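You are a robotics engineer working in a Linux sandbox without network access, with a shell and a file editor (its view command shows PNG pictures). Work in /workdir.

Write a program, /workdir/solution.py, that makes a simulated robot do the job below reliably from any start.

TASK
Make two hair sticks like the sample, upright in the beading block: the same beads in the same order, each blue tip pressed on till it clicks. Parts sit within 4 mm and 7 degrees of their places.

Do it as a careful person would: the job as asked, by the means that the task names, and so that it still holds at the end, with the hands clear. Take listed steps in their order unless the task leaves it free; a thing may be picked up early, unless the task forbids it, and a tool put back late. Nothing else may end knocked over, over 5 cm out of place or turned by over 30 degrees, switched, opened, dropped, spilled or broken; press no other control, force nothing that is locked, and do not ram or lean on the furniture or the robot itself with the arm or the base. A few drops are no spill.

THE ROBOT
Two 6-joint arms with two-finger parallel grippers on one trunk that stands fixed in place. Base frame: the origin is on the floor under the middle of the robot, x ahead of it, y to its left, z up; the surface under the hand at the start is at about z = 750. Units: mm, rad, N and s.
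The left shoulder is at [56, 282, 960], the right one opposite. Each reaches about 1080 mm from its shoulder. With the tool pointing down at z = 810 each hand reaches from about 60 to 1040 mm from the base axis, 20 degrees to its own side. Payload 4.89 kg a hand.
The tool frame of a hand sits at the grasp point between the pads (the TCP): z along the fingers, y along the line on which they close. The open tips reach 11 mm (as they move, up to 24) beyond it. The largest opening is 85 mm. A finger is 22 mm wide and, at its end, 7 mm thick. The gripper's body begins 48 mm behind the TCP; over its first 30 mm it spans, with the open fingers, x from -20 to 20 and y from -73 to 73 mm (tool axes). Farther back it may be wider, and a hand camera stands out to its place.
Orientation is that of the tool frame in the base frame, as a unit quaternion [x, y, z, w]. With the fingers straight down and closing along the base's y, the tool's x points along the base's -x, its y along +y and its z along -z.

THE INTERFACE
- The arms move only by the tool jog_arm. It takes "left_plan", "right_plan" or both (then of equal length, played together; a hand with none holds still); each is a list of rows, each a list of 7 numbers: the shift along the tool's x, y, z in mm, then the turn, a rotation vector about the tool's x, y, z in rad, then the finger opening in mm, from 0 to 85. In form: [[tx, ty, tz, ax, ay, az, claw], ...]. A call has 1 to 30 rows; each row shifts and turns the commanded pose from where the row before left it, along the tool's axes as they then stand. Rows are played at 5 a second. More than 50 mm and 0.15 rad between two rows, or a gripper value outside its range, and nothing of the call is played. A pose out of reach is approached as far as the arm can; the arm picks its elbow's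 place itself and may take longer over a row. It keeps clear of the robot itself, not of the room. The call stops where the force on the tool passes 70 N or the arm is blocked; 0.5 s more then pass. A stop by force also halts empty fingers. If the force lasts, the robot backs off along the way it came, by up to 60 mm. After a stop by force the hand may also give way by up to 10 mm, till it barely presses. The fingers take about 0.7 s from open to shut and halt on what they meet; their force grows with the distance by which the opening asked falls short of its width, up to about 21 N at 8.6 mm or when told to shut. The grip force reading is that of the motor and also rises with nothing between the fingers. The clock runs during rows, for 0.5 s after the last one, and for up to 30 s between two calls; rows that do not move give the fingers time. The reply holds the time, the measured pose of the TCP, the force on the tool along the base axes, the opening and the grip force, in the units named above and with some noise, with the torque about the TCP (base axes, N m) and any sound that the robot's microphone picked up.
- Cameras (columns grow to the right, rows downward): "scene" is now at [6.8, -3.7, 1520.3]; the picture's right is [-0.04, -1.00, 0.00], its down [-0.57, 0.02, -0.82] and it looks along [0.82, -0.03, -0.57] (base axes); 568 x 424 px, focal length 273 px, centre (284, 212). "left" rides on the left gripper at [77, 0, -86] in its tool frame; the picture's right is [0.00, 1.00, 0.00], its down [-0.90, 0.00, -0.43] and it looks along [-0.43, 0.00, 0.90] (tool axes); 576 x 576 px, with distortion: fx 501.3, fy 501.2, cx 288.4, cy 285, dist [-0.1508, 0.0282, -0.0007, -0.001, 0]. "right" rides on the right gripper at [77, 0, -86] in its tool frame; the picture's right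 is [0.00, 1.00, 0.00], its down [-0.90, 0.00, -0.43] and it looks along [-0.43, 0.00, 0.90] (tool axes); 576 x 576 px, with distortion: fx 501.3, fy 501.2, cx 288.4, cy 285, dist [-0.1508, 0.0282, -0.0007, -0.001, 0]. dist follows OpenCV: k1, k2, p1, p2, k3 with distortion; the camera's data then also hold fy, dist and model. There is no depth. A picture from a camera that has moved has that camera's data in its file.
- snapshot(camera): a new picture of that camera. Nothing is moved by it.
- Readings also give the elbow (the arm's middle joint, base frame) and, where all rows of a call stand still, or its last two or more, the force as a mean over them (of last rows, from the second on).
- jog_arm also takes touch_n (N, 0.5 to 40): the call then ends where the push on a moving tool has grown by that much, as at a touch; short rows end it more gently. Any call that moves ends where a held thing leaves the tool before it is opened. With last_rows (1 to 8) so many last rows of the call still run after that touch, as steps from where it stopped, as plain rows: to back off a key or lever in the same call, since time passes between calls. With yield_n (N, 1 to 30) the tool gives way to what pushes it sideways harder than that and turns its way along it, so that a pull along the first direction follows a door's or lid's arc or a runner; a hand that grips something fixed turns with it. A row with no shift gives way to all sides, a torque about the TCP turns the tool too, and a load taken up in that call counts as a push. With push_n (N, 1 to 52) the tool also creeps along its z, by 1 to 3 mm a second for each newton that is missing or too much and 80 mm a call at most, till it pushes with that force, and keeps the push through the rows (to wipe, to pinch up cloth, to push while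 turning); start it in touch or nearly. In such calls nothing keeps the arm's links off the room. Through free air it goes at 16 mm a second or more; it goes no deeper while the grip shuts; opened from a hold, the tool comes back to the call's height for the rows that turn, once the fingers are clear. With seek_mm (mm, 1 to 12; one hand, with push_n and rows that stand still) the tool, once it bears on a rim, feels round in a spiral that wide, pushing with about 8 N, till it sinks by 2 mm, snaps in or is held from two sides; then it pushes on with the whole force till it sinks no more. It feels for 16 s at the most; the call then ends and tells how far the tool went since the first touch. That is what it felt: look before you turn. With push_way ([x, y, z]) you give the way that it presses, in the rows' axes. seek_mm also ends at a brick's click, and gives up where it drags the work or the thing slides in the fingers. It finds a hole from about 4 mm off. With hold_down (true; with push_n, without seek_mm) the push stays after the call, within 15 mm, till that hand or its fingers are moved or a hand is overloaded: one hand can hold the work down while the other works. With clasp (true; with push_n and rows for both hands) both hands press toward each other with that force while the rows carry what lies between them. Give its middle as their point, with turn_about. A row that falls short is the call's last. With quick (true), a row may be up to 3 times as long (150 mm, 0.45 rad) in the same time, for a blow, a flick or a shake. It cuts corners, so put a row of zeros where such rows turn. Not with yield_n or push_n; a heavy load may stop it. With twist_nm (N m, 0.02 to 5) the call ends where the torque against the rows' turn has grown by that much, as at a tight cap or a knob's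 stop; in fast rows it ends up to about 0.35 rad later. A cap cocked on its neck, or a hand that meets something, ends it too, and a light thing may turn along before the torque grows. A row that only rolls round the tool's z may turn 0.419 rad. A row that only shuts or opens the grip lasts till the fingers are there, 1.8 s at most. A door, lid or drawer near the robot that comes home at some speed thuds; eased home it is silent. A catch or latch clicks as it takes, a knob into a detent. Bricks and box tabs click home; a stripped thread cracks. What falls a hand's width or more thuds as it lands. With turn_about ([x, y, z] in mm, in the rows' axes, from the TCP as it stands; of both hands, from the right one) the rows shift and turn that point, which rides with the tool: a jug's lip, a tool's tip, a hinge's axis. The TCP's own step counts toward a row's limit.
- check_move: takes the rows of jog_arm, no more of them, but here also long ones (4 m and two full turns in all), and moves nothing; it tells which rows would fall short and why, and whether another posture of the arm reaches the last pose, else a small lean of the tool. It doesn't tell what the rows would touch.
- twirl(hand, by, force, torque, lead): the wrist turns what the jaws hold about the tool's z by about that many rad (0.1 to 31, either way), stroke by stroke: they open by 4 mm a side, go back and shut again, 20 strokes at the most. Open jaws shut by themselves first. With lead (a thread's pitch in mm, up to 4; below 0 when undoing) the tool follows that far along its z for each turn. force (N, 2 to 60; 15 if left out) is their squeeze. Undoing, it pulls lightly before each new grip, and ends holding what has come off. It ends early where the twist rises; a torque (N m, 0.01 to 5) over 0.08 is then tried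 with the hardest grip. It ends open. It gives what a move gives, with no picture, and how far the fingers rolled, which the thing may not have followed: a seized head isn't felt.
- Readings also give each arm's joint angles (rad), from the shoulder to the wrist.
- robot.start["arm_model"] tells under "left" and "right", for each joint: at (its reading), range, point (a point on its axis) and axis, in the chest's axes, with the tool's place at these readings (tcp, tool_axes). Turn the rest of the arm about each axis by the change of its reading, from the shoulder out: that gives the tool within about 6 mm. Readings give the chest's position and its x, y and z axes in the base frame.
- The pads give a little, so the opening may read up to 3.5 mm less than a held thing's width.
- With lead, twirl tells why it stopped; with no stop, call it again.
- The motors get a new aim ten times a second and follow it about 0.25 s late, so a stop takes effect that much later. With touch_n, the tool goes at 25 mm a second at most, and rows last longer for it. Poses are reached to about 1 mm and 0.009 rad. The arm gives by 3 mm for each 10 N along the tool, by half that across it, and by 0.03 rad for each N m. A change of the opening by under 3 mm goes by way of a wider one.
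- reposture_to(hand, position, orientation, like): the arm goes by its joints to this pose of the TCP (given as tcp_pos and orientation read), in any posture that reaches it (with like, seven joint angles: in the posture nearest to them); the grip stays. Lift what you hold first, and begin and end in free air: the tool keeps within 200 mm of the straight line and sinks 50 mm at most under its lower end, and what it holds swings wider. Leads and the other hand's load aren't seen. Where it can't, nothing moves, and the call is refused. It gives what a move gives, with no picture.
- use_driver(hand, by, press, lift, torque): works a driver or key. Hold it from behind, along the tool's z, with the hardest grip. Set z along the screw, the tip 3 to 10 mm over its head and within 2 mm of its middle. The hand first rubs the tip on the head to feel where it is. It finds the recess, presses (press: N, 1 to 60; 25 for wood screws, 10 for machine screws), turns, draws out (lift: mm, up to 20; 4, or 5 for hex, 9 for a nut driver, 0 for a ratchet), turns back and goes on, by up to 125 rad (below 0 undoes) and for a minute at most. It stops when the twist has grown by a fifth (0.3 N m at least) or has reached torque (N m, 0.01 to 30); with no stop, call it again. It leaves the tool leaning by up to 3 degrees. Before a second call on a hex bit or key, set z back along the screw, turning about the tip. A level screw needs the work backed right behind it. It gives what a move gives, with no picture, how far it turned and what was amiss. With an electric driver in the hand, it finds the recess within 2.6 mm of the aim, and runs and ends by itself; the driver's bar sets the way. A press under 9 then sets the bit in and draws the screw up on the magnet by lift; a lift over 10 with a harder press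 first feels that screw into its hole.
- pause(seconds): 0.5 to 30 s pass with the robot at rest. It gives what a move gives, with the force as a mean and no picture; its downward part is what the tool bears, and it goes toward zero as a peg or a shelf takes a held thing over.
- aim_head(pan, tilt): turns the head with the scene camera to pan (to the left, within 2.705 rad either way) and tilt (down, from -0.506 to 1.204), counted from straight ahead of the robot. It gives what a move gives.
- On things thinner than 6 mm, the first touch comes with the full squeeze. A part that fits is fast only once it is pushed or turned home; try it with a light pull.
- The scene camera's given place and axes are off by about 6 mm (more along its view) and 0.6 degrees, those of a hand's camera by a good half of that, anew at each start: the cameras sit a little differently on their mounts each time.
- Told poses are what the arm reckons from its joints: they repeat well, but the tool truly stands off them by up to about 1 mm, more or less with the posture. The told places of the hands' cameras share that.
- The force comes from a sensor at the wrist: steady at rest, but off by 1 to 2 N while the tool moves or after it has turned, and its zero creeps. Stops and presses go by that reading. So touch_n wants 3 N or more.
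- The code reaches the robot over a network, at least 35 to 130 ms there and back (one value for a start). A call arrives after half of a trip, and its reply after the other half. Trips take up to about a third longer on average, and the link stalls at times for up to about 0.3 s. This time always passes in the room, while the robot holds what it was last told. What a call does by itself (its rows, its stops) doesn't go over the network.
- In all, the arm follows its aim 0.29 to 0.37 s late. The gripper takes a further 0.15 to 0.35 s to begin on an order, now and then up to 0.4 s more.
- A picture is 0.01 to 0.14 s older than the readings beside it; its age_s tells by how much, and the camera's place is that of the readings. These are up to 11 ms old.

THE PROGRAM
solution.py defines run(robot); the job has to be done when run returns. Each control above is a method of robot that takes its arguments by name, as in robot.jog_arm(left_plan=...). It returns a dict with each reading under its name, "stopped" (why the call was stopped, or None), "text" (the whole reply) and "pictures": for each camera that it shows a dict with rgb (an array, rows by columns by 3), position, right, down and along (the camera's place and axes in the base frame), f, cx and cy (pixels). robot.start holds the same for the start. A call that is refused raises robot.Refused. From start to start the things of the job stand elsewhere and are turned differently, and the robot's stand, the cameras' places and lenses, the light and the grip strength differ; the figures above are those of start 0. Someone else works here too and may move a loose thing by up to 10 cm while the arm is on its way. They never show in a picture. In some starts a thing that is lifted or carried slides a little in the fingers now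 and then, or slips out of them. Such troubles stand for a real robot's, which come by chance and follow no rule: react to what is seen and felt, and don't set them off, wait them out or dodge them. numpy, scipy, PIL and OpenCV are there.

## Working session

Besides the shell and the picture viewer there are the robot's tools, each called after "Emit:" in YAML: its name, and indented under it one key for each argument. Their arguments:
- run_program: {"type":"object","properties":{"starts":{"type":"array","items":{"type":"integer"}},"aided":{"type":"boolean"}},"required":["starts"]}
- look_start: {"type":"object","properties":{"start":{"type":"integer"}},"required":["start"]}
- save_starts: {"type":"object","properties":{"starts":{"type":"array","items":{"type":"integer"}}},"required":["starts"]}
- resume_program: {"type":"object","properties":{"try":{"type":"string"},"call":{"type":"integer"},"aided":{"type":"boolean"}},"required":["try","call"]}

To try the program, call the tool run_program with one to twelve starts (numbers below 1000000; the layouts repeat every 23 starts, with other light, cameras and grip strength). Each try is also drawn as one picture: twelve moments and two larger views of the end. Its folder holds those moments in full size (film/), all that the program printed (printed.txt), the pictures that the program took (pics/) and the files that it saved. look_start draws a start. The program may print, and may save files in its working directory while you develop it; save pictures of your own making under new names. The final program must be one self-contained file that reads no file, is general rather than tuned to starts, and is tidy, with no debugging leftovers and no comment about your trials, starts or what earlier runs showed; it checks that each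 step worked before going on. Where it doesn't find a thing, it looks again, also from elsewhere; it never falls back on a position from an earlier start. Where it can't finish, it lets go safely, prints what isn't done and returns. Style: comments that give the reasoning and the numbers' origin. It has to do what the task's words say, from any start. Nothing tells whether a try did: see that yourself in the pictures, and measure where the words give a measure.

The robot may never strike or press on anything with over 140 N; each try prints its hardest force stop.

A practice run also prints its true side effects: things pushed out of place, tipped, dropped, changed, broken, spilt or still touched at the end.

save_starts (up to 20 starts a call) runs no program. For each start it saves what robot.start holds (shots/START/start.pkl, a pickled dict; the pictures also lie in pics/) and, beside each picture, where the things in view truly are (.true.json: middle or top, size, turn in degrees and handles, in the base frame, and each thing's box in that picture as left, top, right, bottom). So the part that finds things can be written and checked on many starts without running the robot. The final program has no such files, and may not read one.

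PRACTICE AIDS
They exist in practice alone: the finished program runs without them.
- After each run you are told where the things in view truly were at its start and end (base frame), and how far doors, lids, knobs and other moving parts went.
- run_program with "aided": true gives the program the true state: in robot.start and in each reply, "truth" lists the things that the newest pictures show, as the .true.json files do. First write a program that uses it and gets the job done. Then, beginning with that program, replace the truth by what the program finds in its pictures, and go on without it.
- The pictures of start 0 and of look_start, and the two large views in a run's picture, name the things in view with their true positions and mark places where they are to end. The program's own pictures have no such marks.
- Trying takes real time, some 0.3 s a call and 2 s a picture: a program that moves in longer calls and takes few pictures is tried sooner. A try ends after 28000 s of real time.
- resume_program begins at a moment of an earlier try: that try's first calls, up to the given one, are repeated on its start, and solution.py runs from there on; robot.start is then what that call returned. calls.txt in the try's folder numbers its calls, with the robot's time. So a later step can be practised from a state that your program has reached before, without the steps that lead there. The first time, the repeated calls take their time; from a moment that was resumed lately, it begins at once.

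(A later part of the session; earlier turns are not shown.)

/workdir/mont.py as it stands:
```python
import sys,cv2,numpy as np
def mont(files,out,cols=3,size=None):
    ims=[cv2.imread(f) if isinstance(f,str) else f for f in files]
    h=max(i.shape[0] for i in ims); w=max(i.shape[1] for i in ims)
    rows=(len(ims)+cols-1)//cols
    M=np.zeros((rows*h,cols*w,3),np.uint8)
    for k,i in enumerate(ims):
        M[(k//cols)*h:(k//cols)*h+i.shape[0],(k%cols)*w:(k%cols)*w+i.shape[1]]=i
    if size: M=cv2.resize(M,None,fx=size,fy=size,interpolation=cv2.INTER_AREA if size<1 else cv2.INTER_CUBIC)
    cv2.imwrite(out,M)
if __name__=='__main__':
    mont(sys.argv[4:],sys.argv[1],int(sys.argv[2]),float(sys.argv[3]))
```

```bash
cd /workdir; cat src/i_bench.py
```

```text
# ---------------------------------------------------------------------------
# What is where on the table
# ---------------------------------------------------------------------------
# The jig as boxes round the block's centre: ranges away from the robot and along the block, and the top.
JIG = ([((-160, 90), (-230, 230), BOARD_Z), ((-30, 30), (-70, 70), BLOCK_Z),
        ((-39, 39), (-21, 21), BOARD_Z + 10), ((-21, 21), (-79, 79), BOARD_Z + 10)]  # cleats
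       + [((x - 13, x + 13), (y - 4.5, y + 4.5), BOARD_Z + 17) for x in (-130, -83) for y in (-1, 49)])  # rests
SAFE_Z = 965.0  # nothing stands taller than a finished stick on its stand
UNSEEN_Z = 870.0  # what no picture covers is taken to be as tall as a cup
# Where the cameras look, relative to the block, and from how far.
OVERVIEW = [(-330, 400, 600), (-40, 300, 450), (-350, 0, 600), (-110, 0, 420), (50, 30, 370),
            (-40, -280, 450), (-330, -400, 600)]


class Bench:
    """The robot's knowledge of the table, and the looking that keeps it fresh."""

    def __init__(self, robot):
        self.arms = left, right = Arm(robot, "left"), Arm(robot, "right")
        left.other, right.other = right, left
        self.stations = []
        self.loose = []  # parts seen lying about; some may prove to be look-alikes
        self.let_downs = []  # supposed parts that a close look did not bear out
        self.clutter = np.zeros((0, 3))  # points on all other things
        self.unseen = np.ones(Terrain.SHAPE, bool)
        self.sample = None  # the centre of the sample's tip
        self.jig = Terrain(TABLE_Z)
        self.setbacks = 0  # since the last step that went well

    @property
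    def holder(self):
        return next((arm for arm in self.arms if arm.held), None)

    def on_jig(self, away, along, z=TABLE_Z):
        """Base-frame points from coordinates round the block's centre."""
        right, left = (station.hole for station in self.stations)
        lengthwise = across(left - right, UP)
        return (at_height((left + right) / 2, z) + np.multiply.outer(along, lengthwise)
                + np.multiply.outer(away, np.cross(lengthwise, UP)))

    def terrain(self, without=None, finished=False):
        """All obstacles but one part or station; with `finished`, as if both sticks stood complete."""
        if self.sample is None:
            return Terrain(SAFE_Z)
        terrain = Terrain(np.maximum(self.jig.heights, self.unseen * UNSEEN_Z))
        terrain.scatter(self.clutter, 1)
        # Glass and cloth show up only in patches, so tall things get a wide berth.
        strange = (self.clutter[:, 2] > BLOCK_Z) & (norm((self.clutter - self.sample)[:, :2]) > 45)
        terrain.scatter(self.clutter[strange], 15)
        terrain.add(self.sample, self.sample[2] + 12, 14)
        for part in self.loose:
            if part is not without and part.credit > 0.2 and not (finished and part.kind is STICK):
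                terrain.add(part.surface, part.top, 1)
        for station in self.stations:
            full = finished or station.in_doubt or TIP in station.built
            if station is not without and (station.built or full):
                terrain.add(station.hole, PIN_Z + 16 * full, 8)
                terrain.add(station.hole, PIN_Z - (8 if full else station.depth), 13 + 5 * finished)
        return terrain

    def park(self, arm):
        if not arm.parked:
            arm.travel(self.terrain(), *arm.parking)

    def photograph(self, target, distance, spread, wanted=-UP):
        """Three pictures of a target, by the arm that is better placed; from farther off where need be."""
        terrain = self.terrain()
        if self.setbacks:  # look from elsewhere, and from another side each time
            wanted = unit(wanted + 0.3 * heading(2.4 * self.setbacks))
        options = []
        for farther in (1, 1.3, 1.7):
            for arm in self.arms:
                cost, positions, axes = arm.viewpoint(terrain, target, distance * farther, spread * farther, wanted)
                cost += 0.3 * arm.parked + 2 * (farther - 1) - arm.side * target[1] / 600
                options.append((cost, arm, positions, axes))
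            cost, arm, positions, axes = min(options, key=lambda option: option[0])
            if cost < 1:
                break
        if positions is None:
            raise Setback(f"no camera can get a view of {target.round()}")
        self.park(arm.other)
        views = []
        for position in positions:
            arm.travel(terrain, position, axes, OPEN)
            views.append(arm.look())
        return views

    # The first look round.

    def find_block(self):
        """The block's holes, roughly, from high above the table."""
        for x, y in itertools.product((620, 720, 480), (60, -200, 300)):
            arm = self.arms[y < 0]
            self.park(arm.other)
            arm.travel(self.terrain(), np.array([x, y, 1060.0]), tool_axes(np.array([0.0, 1, 0]), 0), OPEN)
            holes = see_holes(arm.look())
            if holes is not None:
                return holes
        raise Setback("the beading block is not to be seen")

    def calibrate(self, arm, middle):
        """Calibrate an arm's camera by rolling it about its line of sight to the block. Returns the holes."""
        terrain = self.terrain()
        outward = across(middle - arm.shoulder, UP)
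        swerve, slant, roll = np.radians(grid((-30, 0, 30), range(14, 45, 10), range(0, 360, 15)))
        sight = np.sin(slant)[:, None] * (turn(np.outer(swerve, UP)) @ outward) - np.outer(np.cos(slant), UP)
        right = across(heading(roll), sight)
        choices = np.stack([right, np.cross(sight, right), sight], -1) @ CAMERA_AXES
        poses = []
        for distance, count in ((330, 4), (460, 2)):  # two distances tell a turned camera from a shifted one
            positions, axes = arm.outlooks(terrain, middle, distance + 15 * self.setbacks, choices)
            rolls = arm.posture(positions[:, 0], axes).roll
            for wanted in np.linspace(-2.4, 2.4, count) * count / 4 if len(axes) else []:
                best = np.argmin(abs(rolls - wanted) + 3 * (axes @ CAMERA_AXES[2])[:, 2])
                poses.append((rolls[best], positions[best, 0], axes[best]))
        self.park(arm.other)
        seen = []
        for _, position, axes in sorted(poses, key=lambda pose: pose[0]):
            arm.travel(terrain, position, axes, OPEN)
            view = arm.look()
            holes = see_holes(view)
            if holes is not None:
                seen.append((view, holes))
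        if len(seen) < 3:
            raise Setback(f"the {arm.name} camera does not see the block's holes well")
        mount, holes, misfit = solve_mount(seen)
        if misfit > 0.5:
            raise Setback(f"the {arm.name} camera's pictures of the block do not agree")
        wood = np.median([view.colours(np.linspace(*holes, 12)[2:-2], 2) for view, _ in seen], (0, 1))
        arm.mount, arm.balance = mount, arm.balance * LIGHT_WOOD * wood[1] / wood
        return holes

    def set_up(self):
        middle = self.find_block().mean(0)
        holes = np.mean([self.calibrate(arm, middle) for arm in self.arms], 0)
        self.stations = [Station(at_height(hole, BLOCK_Z), name=f"the {side} hair stick")
                         for hole, side in zip(holes, ("right", "left"))]
        for away, along, top in JIG:
            self.jig.add(self.on_jig(*grid(away, along)), top)

    def mark_seen(self, views):
        x, y = np.indices(Terrain.SHAPE)[:, ::10, ::10] + Terrain.CORNER[:, None, None] + 5
        table = np.stack([x, y, np.full_like(x, TABLE_Z)], -1)
        self.unseen &= ~np.all([view.shows(table) for view in views], 0).repeat(10, 0).repeat(10, 1)

    def cover(self, target, distance):
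        views = self.photograph(target, distance, 35)
        self.take_stock(views, BEADS + [TIP, STICK])
        self.clutter = np.concatenate([self.clutter, relief(views, self.jig, SAFE_Z)])
        self.mark_seen(views)

    def survey(self):
        """Photograph the table round the block: the loose parts, and all that is in the way."""
        for away, along, distance in OVERVIEW[::-1]:
            self.cover(self.on_jig(away, along), distance)
        # The fingers hide two corners of each picture; fill in what they hid on and round the board.
        work_area = self.on_jig(*grid(np.arange(-250, 151, 25), np.arange(-350, 351, 25)))
        for _ in range(4):
            gaps = work_area[self.unseen[self.jig.cells(work_area)]]
            if len(gaps):
                self.cover(gaps[np.argmax((norm(gaps[:, None] - gaps) < 120).sum(1))], 370)
        self.clutter = self.off_parts(self.clutter, 9)

    def find_sample(self):
        """The sample has the only tip that stands high up. It is sought over the board's quarters, then beyond."""
        for along, away in itertools.product((130, -130, 330, -330), (40, -160)):
            views = self.photograph(self.on_jig(away, along, STACK_Z), 330, 35)
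            tips = [fit_upright_tip([view for view in views if view.shows(spot)] or views, spot)
                    for spot in sightings(TIP, views, STACK_Z + 10, SAFE_Z)]
            if any(tip.genuine for tip in tips):
                self.sample = max(tips, key=lambda tip: tip.promise).centre
                return
        raise Setback("the sample is not to be seen")

    def side_views(self, top):
        """Pictures of an upright stick's upper half."""
        return self.photograph(top - 30 * UP, 210, 25, unit(across(top, UP) - 0.6 * UP))

    def read_sample(self):
        """The sample's beads from the collar up."""
        tip, beads = read_stick(self.side_views(self.sample), self.sample)
        if abs(tip.bottom - sum(kind.length for kind in beads) - STACK_Z) > 4:
            raise Setback("the sample's beads are not all to be made out")
        self.sample = tip.centre
        return beads

    # Keeping track of the loose parts.

    def take_stock(self, views, kinds):
        """Note what may be loose parts in pictures from afar."""
        for kind in kinds:
            for part in loose_parts(kind, views, self.jig, False):
                if kind is not STICK:  # from afar its height is vague: slide it along the line of sight to the ground
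                    sight = part.centre - np.mean([view.place for view in views], 0)
                    part.centre = part.centre - sight / sight[2] * np.clip(self.room_under(part), -12, 12)
                self.note(part)

    def note(self, part):
        """Keep the best sighting of each thing, but none of what has twice proved to be no part."""
        same = [other for other in self.loose if other.overlaps(part)]
        if (part.credit > 0.15 and all(other.promise < part.promise for other in same)
                and sum(other.overlaps(part) for other in self.let_downs) < 2):
            self.loose = [other for other in self.loose if other not in same] + [part]

    def room_under(self, part):
        return self.jig.headroom(at_height(part.centre, part.bottom), 1)

    def can_rest(self, part):
        """Whether a supposed part neither floats nor is sunk in the table or the jig."""
        room = self.jig.headroom(part.surface, 1)
        return part.bottom > TABLE_Z - 4 and room.min() < 14 and np.median(room) > -1

    def look_round(self, place, kind, distance=370, wanted=-UP):
        self.take_stock(self.photograph(at_height(place, TABLE_Z), distance, 35, wanted), [kind])

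    def off_parts(self, points, margin):
        """Of the points found by matching, those that are not on parts; their own shapes stand in for these."""
        parts = Terrain(TABLE_Z)
        for part in self.loose:
            if part.credit > 0.2:
                parts.add(part.surface, part.top + 9, margin)
                parts.add(part.surface, part.top + 1, margin + 7 + self.setbacks)  # bright edges get a low halo
        return points[parts.headroom(points, 0) > 0]

    def examine(self, guess):
        """Look closely where a part should be. Returns it as it now lies, or None."""
        kind = guess.kind
        try:
            views = self.photograph(guess.at(kind.grip / 2), 240 if kind is STICK else 185, 42)
        finally:  # even if it cannot be looked at, the next try goes to another guess
            self.loose.remove(guess)
        parts = [part for part in loose_parts(kind, views, self.jig, True) if part.genuine and self.can_rest(part)]
        part = max((part for part in parts if part.overlaps(guess)), key=lambda part: part.clarity, default=None)
        for seen in parts:
            self.note(seen)
        if part is None:
            self.let_downs.append(guess)
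            if guess.promise > 0.5:  # it was there, so it has been moved or has rolled off
                self.look_round(guess.centre, kind)
            return None
        if kind is not STICK and (abs(part.axis[2]) if kind in BEADS else part.axis[2]) > np.cos(11 * DEG):
            part.axis = UP  # so nearly upright that it must stand on its face
        room = self.room_under(part)
        if abs(room) < 2.5:  # it rests on the ground, whose height is known better than its own
            part.centre = part.centre - room * UP
        part.tried = guess.tried
        self.map_surroundings(part, views)
        return part

    def map_surroundings(self, part, views):
        """Replace what is known of a part's neighbourhood by what close pictures show."""
        def close(points):
            return (norm((points - part.centre)[:, :2]) < 55) & np.all([view.shows(points) for view in views], 0)

        if self.setbacks:  # a false or stale sighting may be what is in the way
            neighbours = [other for other in self.loose if other is not part and close(other.surface).any()]
            self.loose = [other for other in self.loose if other not in neighbours]
            self.take_stock(views, dict.fromkeys(other.kind for other in neighbours))
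        self.loose = [other for other in self.loose if not other.overlaps(part)] + [part]
        self.mark_seen(views)
        fresh = relief(views, self.jig, BLOCK_Z + 10)
        stale = close(self.clutter) & (self.clutter[:, 2] < BLOCK_Z)
        self.clutter = self.off_parts(np.concatenate([self.clutter[~stale], fresh[fresh[:, 2] < BLOCK_Z]]), 5)

    def locate(self, kind):
        """A loose part of a kind, freshly measured. If none is where it was, the table is searched anew."""
        searches = [(self.on_jig(away, along), kind, distance, unit([0, slant, -1]))
                    for slant in (0, 0.35, -0.35)  # from above, then from both sides
                    for away, along, distance in sorted(OVERVIEW, key=lambda view: view[2])]
        while searches:
            guesses = [part for part in self.loose if part.kind is kind]
            if not guesses:
                self.look_round(*searches.pop(0))
                continue
            guess = max(guesses, key=lambda part: part.promise)
            if kind is STICK:  # the one beside the block goes first, while nothing stands in the hand's way
                guess = min(guesses, key=lambda part: (part.promise < guess.promise / 4,
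                                                       norm(part.centre - self.on_jig(0, 0))))
            if part := self.examine(guess):
                return part
        raise Missing(f"no loose {kind.name} is to be seen")

    def free_spots(self, arm, terrain):
        """Roomy places on the board to set a thing down, the nearest to an arm first."""
        spots = self.on_jig(*grid(np.arange(-135, -20, 15), np.arange(-205, 206, 15)), BOARD_Z)
        room = cv2.distanceTransform((terrain.heights < BOARD_Z + 1).astype(np.uint8), cv2.DIST_L2, 5)
        room = room[terrain.cells(spots)]
        order = np.argsort(norm(spots - arm.position) / 12 + norm(spots - arm.shoulder) / 12 - np.minimum(room, 55))
        return spots[order[room[order] > 28]][::3]
```

```bash
cd /workdir; cat src/j_job.py
```

```text
# ---------------------------------------------------------------------------
# Handling the parts
# ---------------------------------------------------------------------------
TOUCH = 4.0  # N; the force reading is off by up to 2 N while the tool moves
FAINT = 0.8  # clarity: a thing that is there gets 1 to 3, an empty place 0.3 or less
SNAP, HARDEST_PRESS = 10.0, 28.0  # N: what a tip needs to go on, and what it gets at the most


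def check_hold(arm):
    if arm.shut:
        raise Setback(f"the {arm.held.kind.name} has slipped out of the fingers")


def is_held_well(seen, expected):
    """Whether a bead or tip has neither rolled in the fingers nor come to hang off the pads' edge."""
    return seen.axis @ expected.axis > np.cos(20 * DEG) and abs(seen.centre[0]) < PAD_HALF_WIDTH + 3.5


def let_go(arm):
    arm.held = None
    arm.set_claw(arm.gap + SLACK)


def take_hold(bench, part, station, terrain):
    """Close the fingers on a part that is meant for a station. Returns the grasp."""
    kind = part.kind
    grasp = plan_grasp(bench.arms, terrain, part, station, bench.terrain(without=station))
    if grasp is None:
        part.credit = 0.21  # so that its twin, if there is one, is tried next
        raise Setback(f"there is no room to grip the {kind.name} at {part.centre.round()}")
    arm = grasp.arm
    bench.park(arm.other)
    arm.travel(bench.terrain(), grasp.above, grasp.axes, grasp.opening)
    # A last look: it may have been moved meanwhile, and from here the camera's errors matter least.
    view = arm.look()
    seen = part if terrain.hides(part.surface, view.place, 14, 0).mean() > 0.15 else refind(part, view)
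    shift = seen.centre - part.centre
    if (seen.credit < 0.15 and seen.clarity < FAINT) or norm(shift) > 3.5:
        raise Setback(f"the {kind.name} is no longer where it was")
    part.tried += (grasp.axes[:, 1],)
    grasp.position = target = grasp.position + shift
    up = unit(grasp.above - target)
    if arm.line(target + 5 * up, step=4, touch_n=TOUCH) or arm.line(target, step=1.2, touch_n=TOUCH):
        if (arm.position - target) @ up > 2:
            arm.line(grasp.above)
            raise Setback(f"the fingers met something above the {kind.name}")
        arm.line(arm.position + up)  # they grazed the ground, and need room to close
    centre = in_tool(seen, arm.position, arm.axes).centre * (1, 0, 1)  # the fingers will centre it
    arm.set_claw(0)
    gap = arm.gap
    if not -3.5 < gap - grasp.width < 2:  # the pads give by up to 3.5 mm
        arm.set_claw(grasp.opening)
        arm.line(grasp.above)
        raise Setback(f"the fingers closed to {gap:.1f} mm, which is not the {kind.name}")
    arm.held = replace(grasp.held, centre=centre)
    return grasp


def pick(bench, part, station):
    """Take a part off the table and lift it a little. True if it can go in place as it is held."""
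    grasp = take_hold(bench, part, station, bench.terrain(without=part))
    arm = grasp.arm
    bench.loose.remove(part)
    arm.line(grasp.above, step=10)
    check_hold(arm)
    seen = fit_held(arm.held, [arm.look()])
    if seen.clarity > FAINT and part.kind is not STICK and not is_held_well(seen, arm.held):
        arm.held = seen
        return False
    return grasp.final


def set_down(bench):
    """Put the held part on a free spot of the board."""
    arm, terrain = bench.holder, bench.terrain()
    seen = fit_held(arm.held, [arm.look()])
    if seen.clarity > FAINT:
        arm.held = seen
    position, axes = plan_set_down(arm, terrain, bench.free_spots(arm, terrain))
    arm.travel(terrain, position + Grasp.LIFT * UP, axes)
    if not arm.line(position + 4 * UP, step=4, touch_n=TOUCH):
        arm.line(position - 2 * UP, step=0.8, touch_n=TOUCH)
    check_hold(arm)
    held = arm.held
    bench.loose.append(Part(held.kind, arm.position + arm.axes @ held.centre, arm.axes @ held.axis, 9, 1))
    let_go(arm)
    arm.line(position + Grasp.LIFT * UP)


def sight_mouth(station, views):
    """Where pictures show a station's hole, or the end of its pin."""
    if not station.built:
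        holes, clarities = zip(*[fit_hole(view, station.hole) for view in views])
        if min(clarities) < 0.5 or norm(holes[0] - holes[-1]) > 3:
            raise Setback("the hole is not to be seen")
        return np.mean(holes, 0)
    pin, _ = fit_pin(views, station.hole, station.beads)
    if pin.clarity < FAINT:
        raise Setback("the pin is not to be seen")
    return pin.at(PIN_END.length / 2)


def line_up(bench, station):
    """Bring the held part upright to just above a station. Returns the mouth and how deep the hand can go."""
    arm, terrain, round_about = bench.holder, bench.terrain(), bench.terrain(without=station)
    name = arm.held.kind.name
    plan = plan_delivery(arm, round_about, station, arm.held)
    if plan is None:
        raise Setback(f"the {name} cannot be brought to its place as it is held")
    # Part and mouth are seen in the same pictures, with the tool turned as it will
    # stay, so the errors of the camera and of the arm cancel.
    views = []
    for lookout in sorted(plan.lookouts, key=lambda lookout: norm(lookout - arm.position)):
        arm.travel(terrain, lookout, plan.axes)
        views.append(arm.look())
    mouth = sight_mouth(station, views)
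    hover = 3 if station.built else 9  # any lower, a stick's point would be lost against the dark hole
    for tolerance in (0.8, 0.8, 1.1, 1.4):  # mm; the countersinks catch twice as much
        check_hold(arm)
        seen = fit_held(arm.held, views[-1:])
        if seen.clarity < FAINT:
            raise Setback(f"the {name} is not clearly seen in the fingers")
        arm.held = seen
        axes = arm.aim[1]
        upright = (axes @ seen.axis)[2] > np.cos(tolerance * (1.6 if seen.kind is STICK else 5) * DEG)
        axes = axes if upright else righted(axes, seen)
        position = over(mouth, axes, seen)
        if upright and norm((position - arm.aim[0])[:2]) < tolerance:
            return mouth, plan.depth
        ends = position + np.outer([12, 3 - plan.depth], UP)
        if not arm.can_stand(round_about, ends, np.array([axes] * 2), hand_points(arm.gap + SLACK), 3).all():
            raise Setback(f"the {name} has turned too far in the fingers")
        arm.line(ends[0], axes, step=12)
        arm.line(position + hover * UP, step=4, touch_n=TOUCH)
        views.append(arm.look())
    raise Setback(f"the {name} keeps sliding in the fingers")


def lower(arm, mouth, depth, step, touch=TOUCH):
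    """Lower the held part until it is `depth` past a mouth or meets something. Returns how far it got."""
    level = over(mouth, arm.axes, arm.held)
    arm.line(level - depth * UP, step=step, touch_n=touch)
    return level[2] - arm.position[2]


def slide_in(arm, mouth, depth):
    """Lower the held stick into a hole, or the held bead down a pin. True if it went in."""
    reached = lower(arm, mouth, 11, 1.0)
    if reached > 9:
        reached = lower(arm, mouth, depth, 3.0)
    return reached > (25 if arm.held.kind is STICK else 8)  # from there its own weight takes it home


def press_home(arm, setbacks):
    """Press the held tip down until it has snapped on and bears on the beads. True if it has."""
    hardest = min(SNAP + 4 + 2 * setbacks, HARDEST_PRESS)  # gently at first: pressed hard, a caught tip skids off
    free, snapped = arm.force, False
    start = touched = arm.position[2]
    # The arm and the wrist give by some 6 mm for each 10 N, so the aim must go well past the seat.
    for _ in range(18):
        arm.line(arm.aim[0] - 1.5 * UP, step=0.8)
        push = arm.force - free
        touched = arm.position[2] if push[2] < 3 else touched
        snapped |= any(sound in arm.reply["text"] for sound in ("snap", "click"))
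        skidded = norm(push[:2]) > 4.5 or start - arm.position[2] > 15  # twice the way to the seat
        if push[2] > (SNAP if snapped else hardest) or skidded or arm.shut:
            break
    sunk = touched - arm.position[2]  # 7 to 8 mm to the seat, about 1 if it has caught on the pin's end
    arm.line(arm.position)  # takes the load off
    return snapped or (sunk > 6 and not skidded)


def press_again(bench, station, tip):
    """Take hold of a tip that sits on its pin without having snapped on, and press it home."""
    terrain = bench.terrain(without=station)
    terrain.add(station.hole, tip.bottom, 13)
    grasp = take_hold(bench, tip, station, terrain)
    press_home(grasp.arm, bench.setbacks + 1)
    let_go(grasp.arm)
    grasp.arm.line(grasp.above, step=10)


def put_in_place(bench, station):
    """Put the held part on a station and let go of it."""
    arm = bench.holder
    kind = arm.held.kind
    mouth, depth = line_up(bench, station)
    clear = over(mouth + 14 * UP, arm.axes, arm.held)
    if kind is TIP:
        lower(arm, mouth, -1, 1.0)
        went_well = press_home(arm, bench.setbacks)
    else:
        went_well = slide_in(arm, mouth, min(depth, station.depth - 2))
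    if went_well or arm.shut:
        station.in_doubt = True
        let_go(arm)
    arm.line(clear, step=10)
    if arm.held:
        raise Setback(f"the {kind.name} did not go in place")


def has_arrived(bench, station, kind):
    """Whether pictures show a part of a kind in place, on top of what a station had before."""
    top = at_height(station.hole, PIN_Z)
    views = bench.side_views(top)
    if kind is TIP:
        return fit_upright_tip(views, top).genuine
    pin, last = fit_pin(views, station.hole, station.beads + [kind] * (kind in BEADS))
    if kind is STICK:
        return pin.clarity > FAINT
    # The bare pin gives a missing bead a clarity of up to 1.3, and the bead beneath can pass for its dots.
    # So its colour must show too, unless that is white, which the grey board shares.
    return last.clarity > 1.6 and (kind.colour is WHITE or judged(last, views).credit > 0.1)


def compare_with_sample(bench, station):
    """Check a stick that has just got its tip. A tip that is not home is pressed again."""
    top = at_height(station.hole, bench.sample[2])
    tip, beads = read_stick(bench.side_views(top), top)
    if tip.centre[2] > top[2] + 3:  # a loose tip rests 5 mm above its seat; the pictures are good to 2
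        press_again(bench, station, tip)
        raise Setback("the blue tip stood higher than the sample's")
    if beads != station.beads:
        raise Setback("the beads are seen as: " + ", ".join(kind.name for kind in beads))


# ---------------------------------------------------------------------------
# The job
# ---------------------------------------------------------------------------
def insist(bench, tries, step, *arguments):
    """Carry out a step, with some more tries after setbacks."""
    for attempt in range(1, tries + 1):
        try:
            outcome = step(*arguments)
            bench.setbacks = 0
            return outcome
        except Setback as setback:
            bench.setbacks += 1
            if attempt == tries or isinstance(setback, Missing):
                raise
            print(f"Trying again: {setback}.")


def note_loss(bench):
    """If a part has slipped out of the fingers, open them and look where it fell."""
    arm = bench.holder
    if arm and arm.shut:
        kind, place = arm.held.kind, arm.position
        for station in bench.stations:  # it may have dropped right in place
            station.in_doubt |= norm((station.hole - place)[:2]) < 30
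        let_go(arm)
        bench.look_round(place, kind)


def add(bench, station, kind):
    """Get a part of a kind and put it on a station, going on from whatever an earlier try has left."""
    note_loss(bench)
    if bench.holder and bench.setbacks % 2 == 0:  # this hold keeps failing
        set_down(bench)
    if not (station.in_doubt and has_arrived(bench, station, kind)):
        station.in_doubt = False
        for _ in range(4):
            if not bench.holder and not pick(bench, bench.locate(kind), station):
                set_down(bench)
        if not bench.holder:
            raise Setback(f"the {kind.name} does not come to lie well")
        put_in_place(bench, station)
        if not has_arrived(bench, station, kind):
            raise Setback(f"the {kind.name} is not seen in its place")
    if kind is TIP:
        compare_with_sample(bench, station)
    station.built.append(kind)
    station.in_doubt = False


def bring_forward(bench):
    """Move those parts into the open that standing sticks would shut in."""
    station = Station(bench.stations[0].hole, [STICK])
    settled = [part for part in bench.loose if part.kind is STICK]
    note_loss(bench)
    for _ in range(20):
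        if bench.holder:
            set_down(bench)
            settled.append(bench.loose[-1])
        guess = next((part for part in bench.loose if part not in settled and part.genuine
                      and norm(part.centre - bench.on_jig(50, 0)) < 140), None)
        if guess is None:
            return
        settled.append(guess)
        grasp = plan_grasp(bench.arms, bench.terrain(without=guess, finished=True), guess, station, bench.terrain())
        if not (grasp and grasp.cost < 2) and (part := bench.examine(guess)):
            pick(bench, part, station)


def empty_hands(bench):
    note_loss(bench)
    if bench.holder:
        set_down(bench)


def make_sticks(bench):
    """Do the job as far as it can be done. Returns what is not done, and why."""
    insist(bench, 3, bench.set_up)
    insist(bench, 3, bench.survey)
    insist(bench, 3, bench.find_sample)
    order = insist(bench, 4, bench.read_sample)
    print("The sample, from the collar up:", ", ".join(kind.name for kind in order))
    try:
        insist(bench, 6, bring_forward, bench)
    except Setback as setback:
        print(f"Going on: {setback}.")
    steps = [(station, STICK) for station in bench.stations]
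    steps += itertools.product(bench.stations, order + [TIP])
    undone = {}
    for station, kind in steps:
        if station.name not in undone:  # one stick's trouble does not hold up the other
            try:
                insist(bench, 3, empty_hands, bench)
                insist(bench, 10, add, bench, station, kind)
            except Setback as setback:
                undone[station.name] = setback
    return undone


def run(robot):
    bench = Bench(robot)
    try:
        undone = make_sticks(bench)
    except Setback as setback:
        undone = {"both hair sticks": setback}
    endings = {"emptying the hands": (empty_hands, bench)}
    endings.update({f"parking the {arm.name} arm": (bench.park, arm) for arm in bench.arms})
    for what, ending in endings.items():
        try:
            insist(bench, 3, *ending)
        except Setback as setback:
            undone[what] = setback
    for what, why in undone.items():
        print(f"Not done: {what}: {why}.")
    if not undone:
        print("Both hair sticks stand finished in the block.")
```

```bash
cd /workdir; cat runs/020_start158/printed.txt | cut -c1-220 | head -60; ls runs/020_start158 | head -30; cat dev/tr.sh; cat dev/show.py; cat dev/rec.py
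```

```text
[93] The sample, from the collar up: red bead, white bead, green bead, yellow bead
[126] Trying again: the blue tip is no longer where it was.
[142] Trying again: the fingers closed to 0.0 mm, which is not the white bead.
[179] Trying again: the blue tip has slipped out of the fingers.
[295] Trying again: the fingers closed to 4.9 mm, which is not the red bead.
[676] Both hair sticks stand finished in the block.
[676] calls 676 cpu 297 10:46 11:37
calls.txt
film
film.png
log.pkl
pics
plan115.npz
plan142.npz
plan161.npz
plan187.npz
plan193.npz
printed.txt
solution.py
trace.txt
#!/bin/bash
# tr.sh RUN from to [grep]
grep '^\[' /workdir/runs/$1/trace.txt | sed 's/ guess.*//; s/  */ /g; s/ [0-9.]*s$//; s/\(\.[0-9]\)[0-9]\( [-0-9. ]*\] a=\)/\1\2/; s/ (left hand).*//; s/ (right hand).*//; s/insist\///' | awk -F'[][]' -v a=$2 -v b=$3 '$2>=a && $2<=b' | grep -E "${4:-.}" | cut -c1-${W:-190}
# show.py RUN from to : calls with pose, force ; pics: show.py RUN pics n1 n2 ... (call numbers of snapshots)
import sys; sys.path.insert(0,'/workdir/dev'); sys.path.insert(0,'/workdir')
from replay import *
from mont import mont
run=glob.glob(f'/workdir/runs/{sys.argv[1]}')[0]; log=pickle.load(open(run+'/log.pkl','rb'))[0]
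snaps={n+1:f for n,f in zip([n for n,e in enumerate(log) if e[0]=='snapshot'],pictures(run))}
if sys.argv[2]=='pics':
    z=float(sys.argv[3]); ims=[]
    for n in map(int,sys.argv[4:]):
        n=max(k for k in snaps if k<=n); im=cv2.resize(cv2.imread(snaps[n]),None,fx=z,fy=z,interpolation=cv2.INTER_AREA); cv2.putText(im,str(n),(3,14),0,.5,(0,255,255)); ims.append(im)
    mont(ims,'/tmp/m.png',min(len(ims),int(2.7/z)))
else:
    for n in range(int(sys.argv[2]),min(int(sys.argv[3]),len(log))+1):
        name,tag,k,d=log[n-1]
        if name=='snapshot': print(n,'snap',k['camera']); continue
        h='left' if 'left_plan' in k else 'right'
        print(n,'%.0f'%d['time'],'/'.join(tag.split('/')[-3:-1]),h[0],len(k.get(h+'_plan',[])),d[h+'_tcp_pos'],'F',d[h+'_ft_force'],'gap',d[h+'_finger_gap'],d['stopped'] or '',[l for l in d['text'].splitlines() if not re.match(r'(left|right|time|chest|head)',l)] or '')


# ---- development recorder and tracer (not part of the final program)
import pickle as _pickle, time as _time, traceback as _tb, sys as _sys
np.set_printoptions(precision=2,suppress=True,linewidth=200)
_T=[]
def _say(*a): _T.append('[%d] '%len(_R.log)+' '.join(str(x) for x in a))
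_N={'red bead':'barrel bead','white bead':'disc bead','green bead':'round bead','yellow bead':'small bead','blue tip':'pointed tip','stick':'hair stick'}
def _err(x):
    e=next((e for e in _R.log[::-1] if e[0]=='snapshot'),None)
    if not e or not e[3].get('truth'): return ''
    t=e[3]['truth']; t=t.get('things',[]) if isinstance(t,dict) else t; c,a=x.centre,x.axis
    if norm(c)<200: arm=[m for m in _ARMS if m.name==e[2]['camera']][0]; c,a=arm.position+arm.axes@c,arm.axes@a
    t=[y for y in t if y['name']==_N.get(x.kind.name) and 'centre' in y]
    if not t: return ''
    y=min(t,key=lambda y:norm(c-y['centre'])); return f" ERR={(c-y['centre']).round(1)} tilt {np.degrees(np.arccos(np.clip(a[2],-1,1))):.0f}/{y.get('tilt')}"
_ARMS=[]; _ai=Arm.__init__
def _ai2(s,*a): _ai(s,*a); _ARMS.append(s)
Arm.__init__=_ai2
def _f(x):
    if isinstance(x,Part): return f'{x.kind.name} c={x.centre} a={x.axis} cl={x.clarity:.2f} cr={x.credit:.2f}'+_err(x)
    if isinstance(x,Grasp): return f'{x.arm.name} p={x.position} z={x.axes[:,2]} y={x.axes[:,1]} open={x.opening} final={x.final} held={x.held.centre} {x.held.axis}'
    if isinstance(x,Delivery): return f'z={x.axes[:,2]} depth={x.depth:.0f}'
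    if isinstance(x,Kind): return x.name
    if isinstance(x,(tuple,list)): return '('+'; '.join(_f(y) for y in x)+')'
    return f'{x:.2f}' if isinstance(x,float) else str(x)
def _trace(owner,name,extra=None):
    f=owner[name] if isinstance(owner,dict) else getattr(owner,name)
    def g(*a,**k):
        t=_time.process_time()
        try: r=f(*a,**k)
        except Setback as e: _say(name,'SETBACK',e); raise
        _say(name,_f(r),extra(*a) if extra else '','%.1fs'%(_time.process_time()-t)); return r
    if isinstance(owner,dict): owner[name]=g
    else: setattr(owner,name,g)
for _n in 'plan_grasp fit_held fit_pin sight_mouth read_stick solve_mount set_down line_up fit_upright_tip has_arrived slide_in press_home refind'.split(): _trace(globals(),_n)
_trace(globals(),'lower',lambda a,*r:f'F={a.force} stopped={a.reply["stopped"]}')
_p0=take_hold
def take_hold(*a):
    g=_p0(*a); _say('pick',f'gap={g.arm.gap} held={g.arm.held.centre}'); return g
_print=print
def print(*a): _say('PRINT',*a); _print('[%d]'%len(_R.log),*a)
_trace(Bench,'examine',lambda b,g:'guess '+_f(g))
_trace(Bench,'survey',lambda b:'\n   '+'\n   '.join(_f(p) for p in b.loose))
_pg=plan_grasp; _dumps=[]
def plan_grasp(arms,terrain,part,station,st):
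    g=_pg(arms,terrain,part,station,st)
    if (g is None or not g.final) and len(_dumps)<8:
        _dumps.append(1); np.savez_compressed('plan%d.npz'%len(_R.log),h=terrain.heights,sh=st.heights,kind=part.kind.name,c=part.centre,a=part.axis,hole=station.hole,built=[k.name for k in station.built])
    return g
class Rec:
    def __init__(s,robot):
        s._r=robot; s.start=robot.start; s.Refused=robot.Refused; s.log=[]
    def __getattr__(s,n):
        f=getattr(s._r,n)
        def g(**k):
            d=f(**k); fr=_sys._getframe(1); st=[]
            while fr and fr.f_code.co_name!='run': st.append(fr.f_code.co_name); fr=fr.f_back
            s.log.append((n,'/'.join(x for x in st[::-1] if x!='g'),k,{a:b if a!='pictures' else {c:{u:v for u,v in p.items() if u!='rgb'} for c,p in b.items()} for a,b in d.items()}))
            if d.get('stopped') and 'touch' not in d['stopped']: _say('STOPPED',s.log[-1][1],d['stopped'])
            if 'heard' in d.get('text',''): _say('HEARD',s.log[-1][1],[l for l in d['text'].splitlines() if 'heard' in l])
            return d
        return g
_run=run
def run(robot):
    global _R
    _R=robot=Rec(robot); t=_time.process_time(); w=_time.strftime('%H:%M')
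    try: _run(robot)
    except BaseException: print(_tb.format_exc()[-1500:])
    finally:
        print('calls',len(robot.log),'cpu %.0f'%(_time.process_time()-t),w,_time.strftime('%H:%M'))
        open('trace.txt','w').write('\n'.join(_T)+'\n')
        _pickle.dump((robot.log,{a:b for a,b in robot.start.items() if a!='pictures'},{a.name:(a.mount,a.balance) for a in _ARMS}),open('log.pkl','wb'))
```

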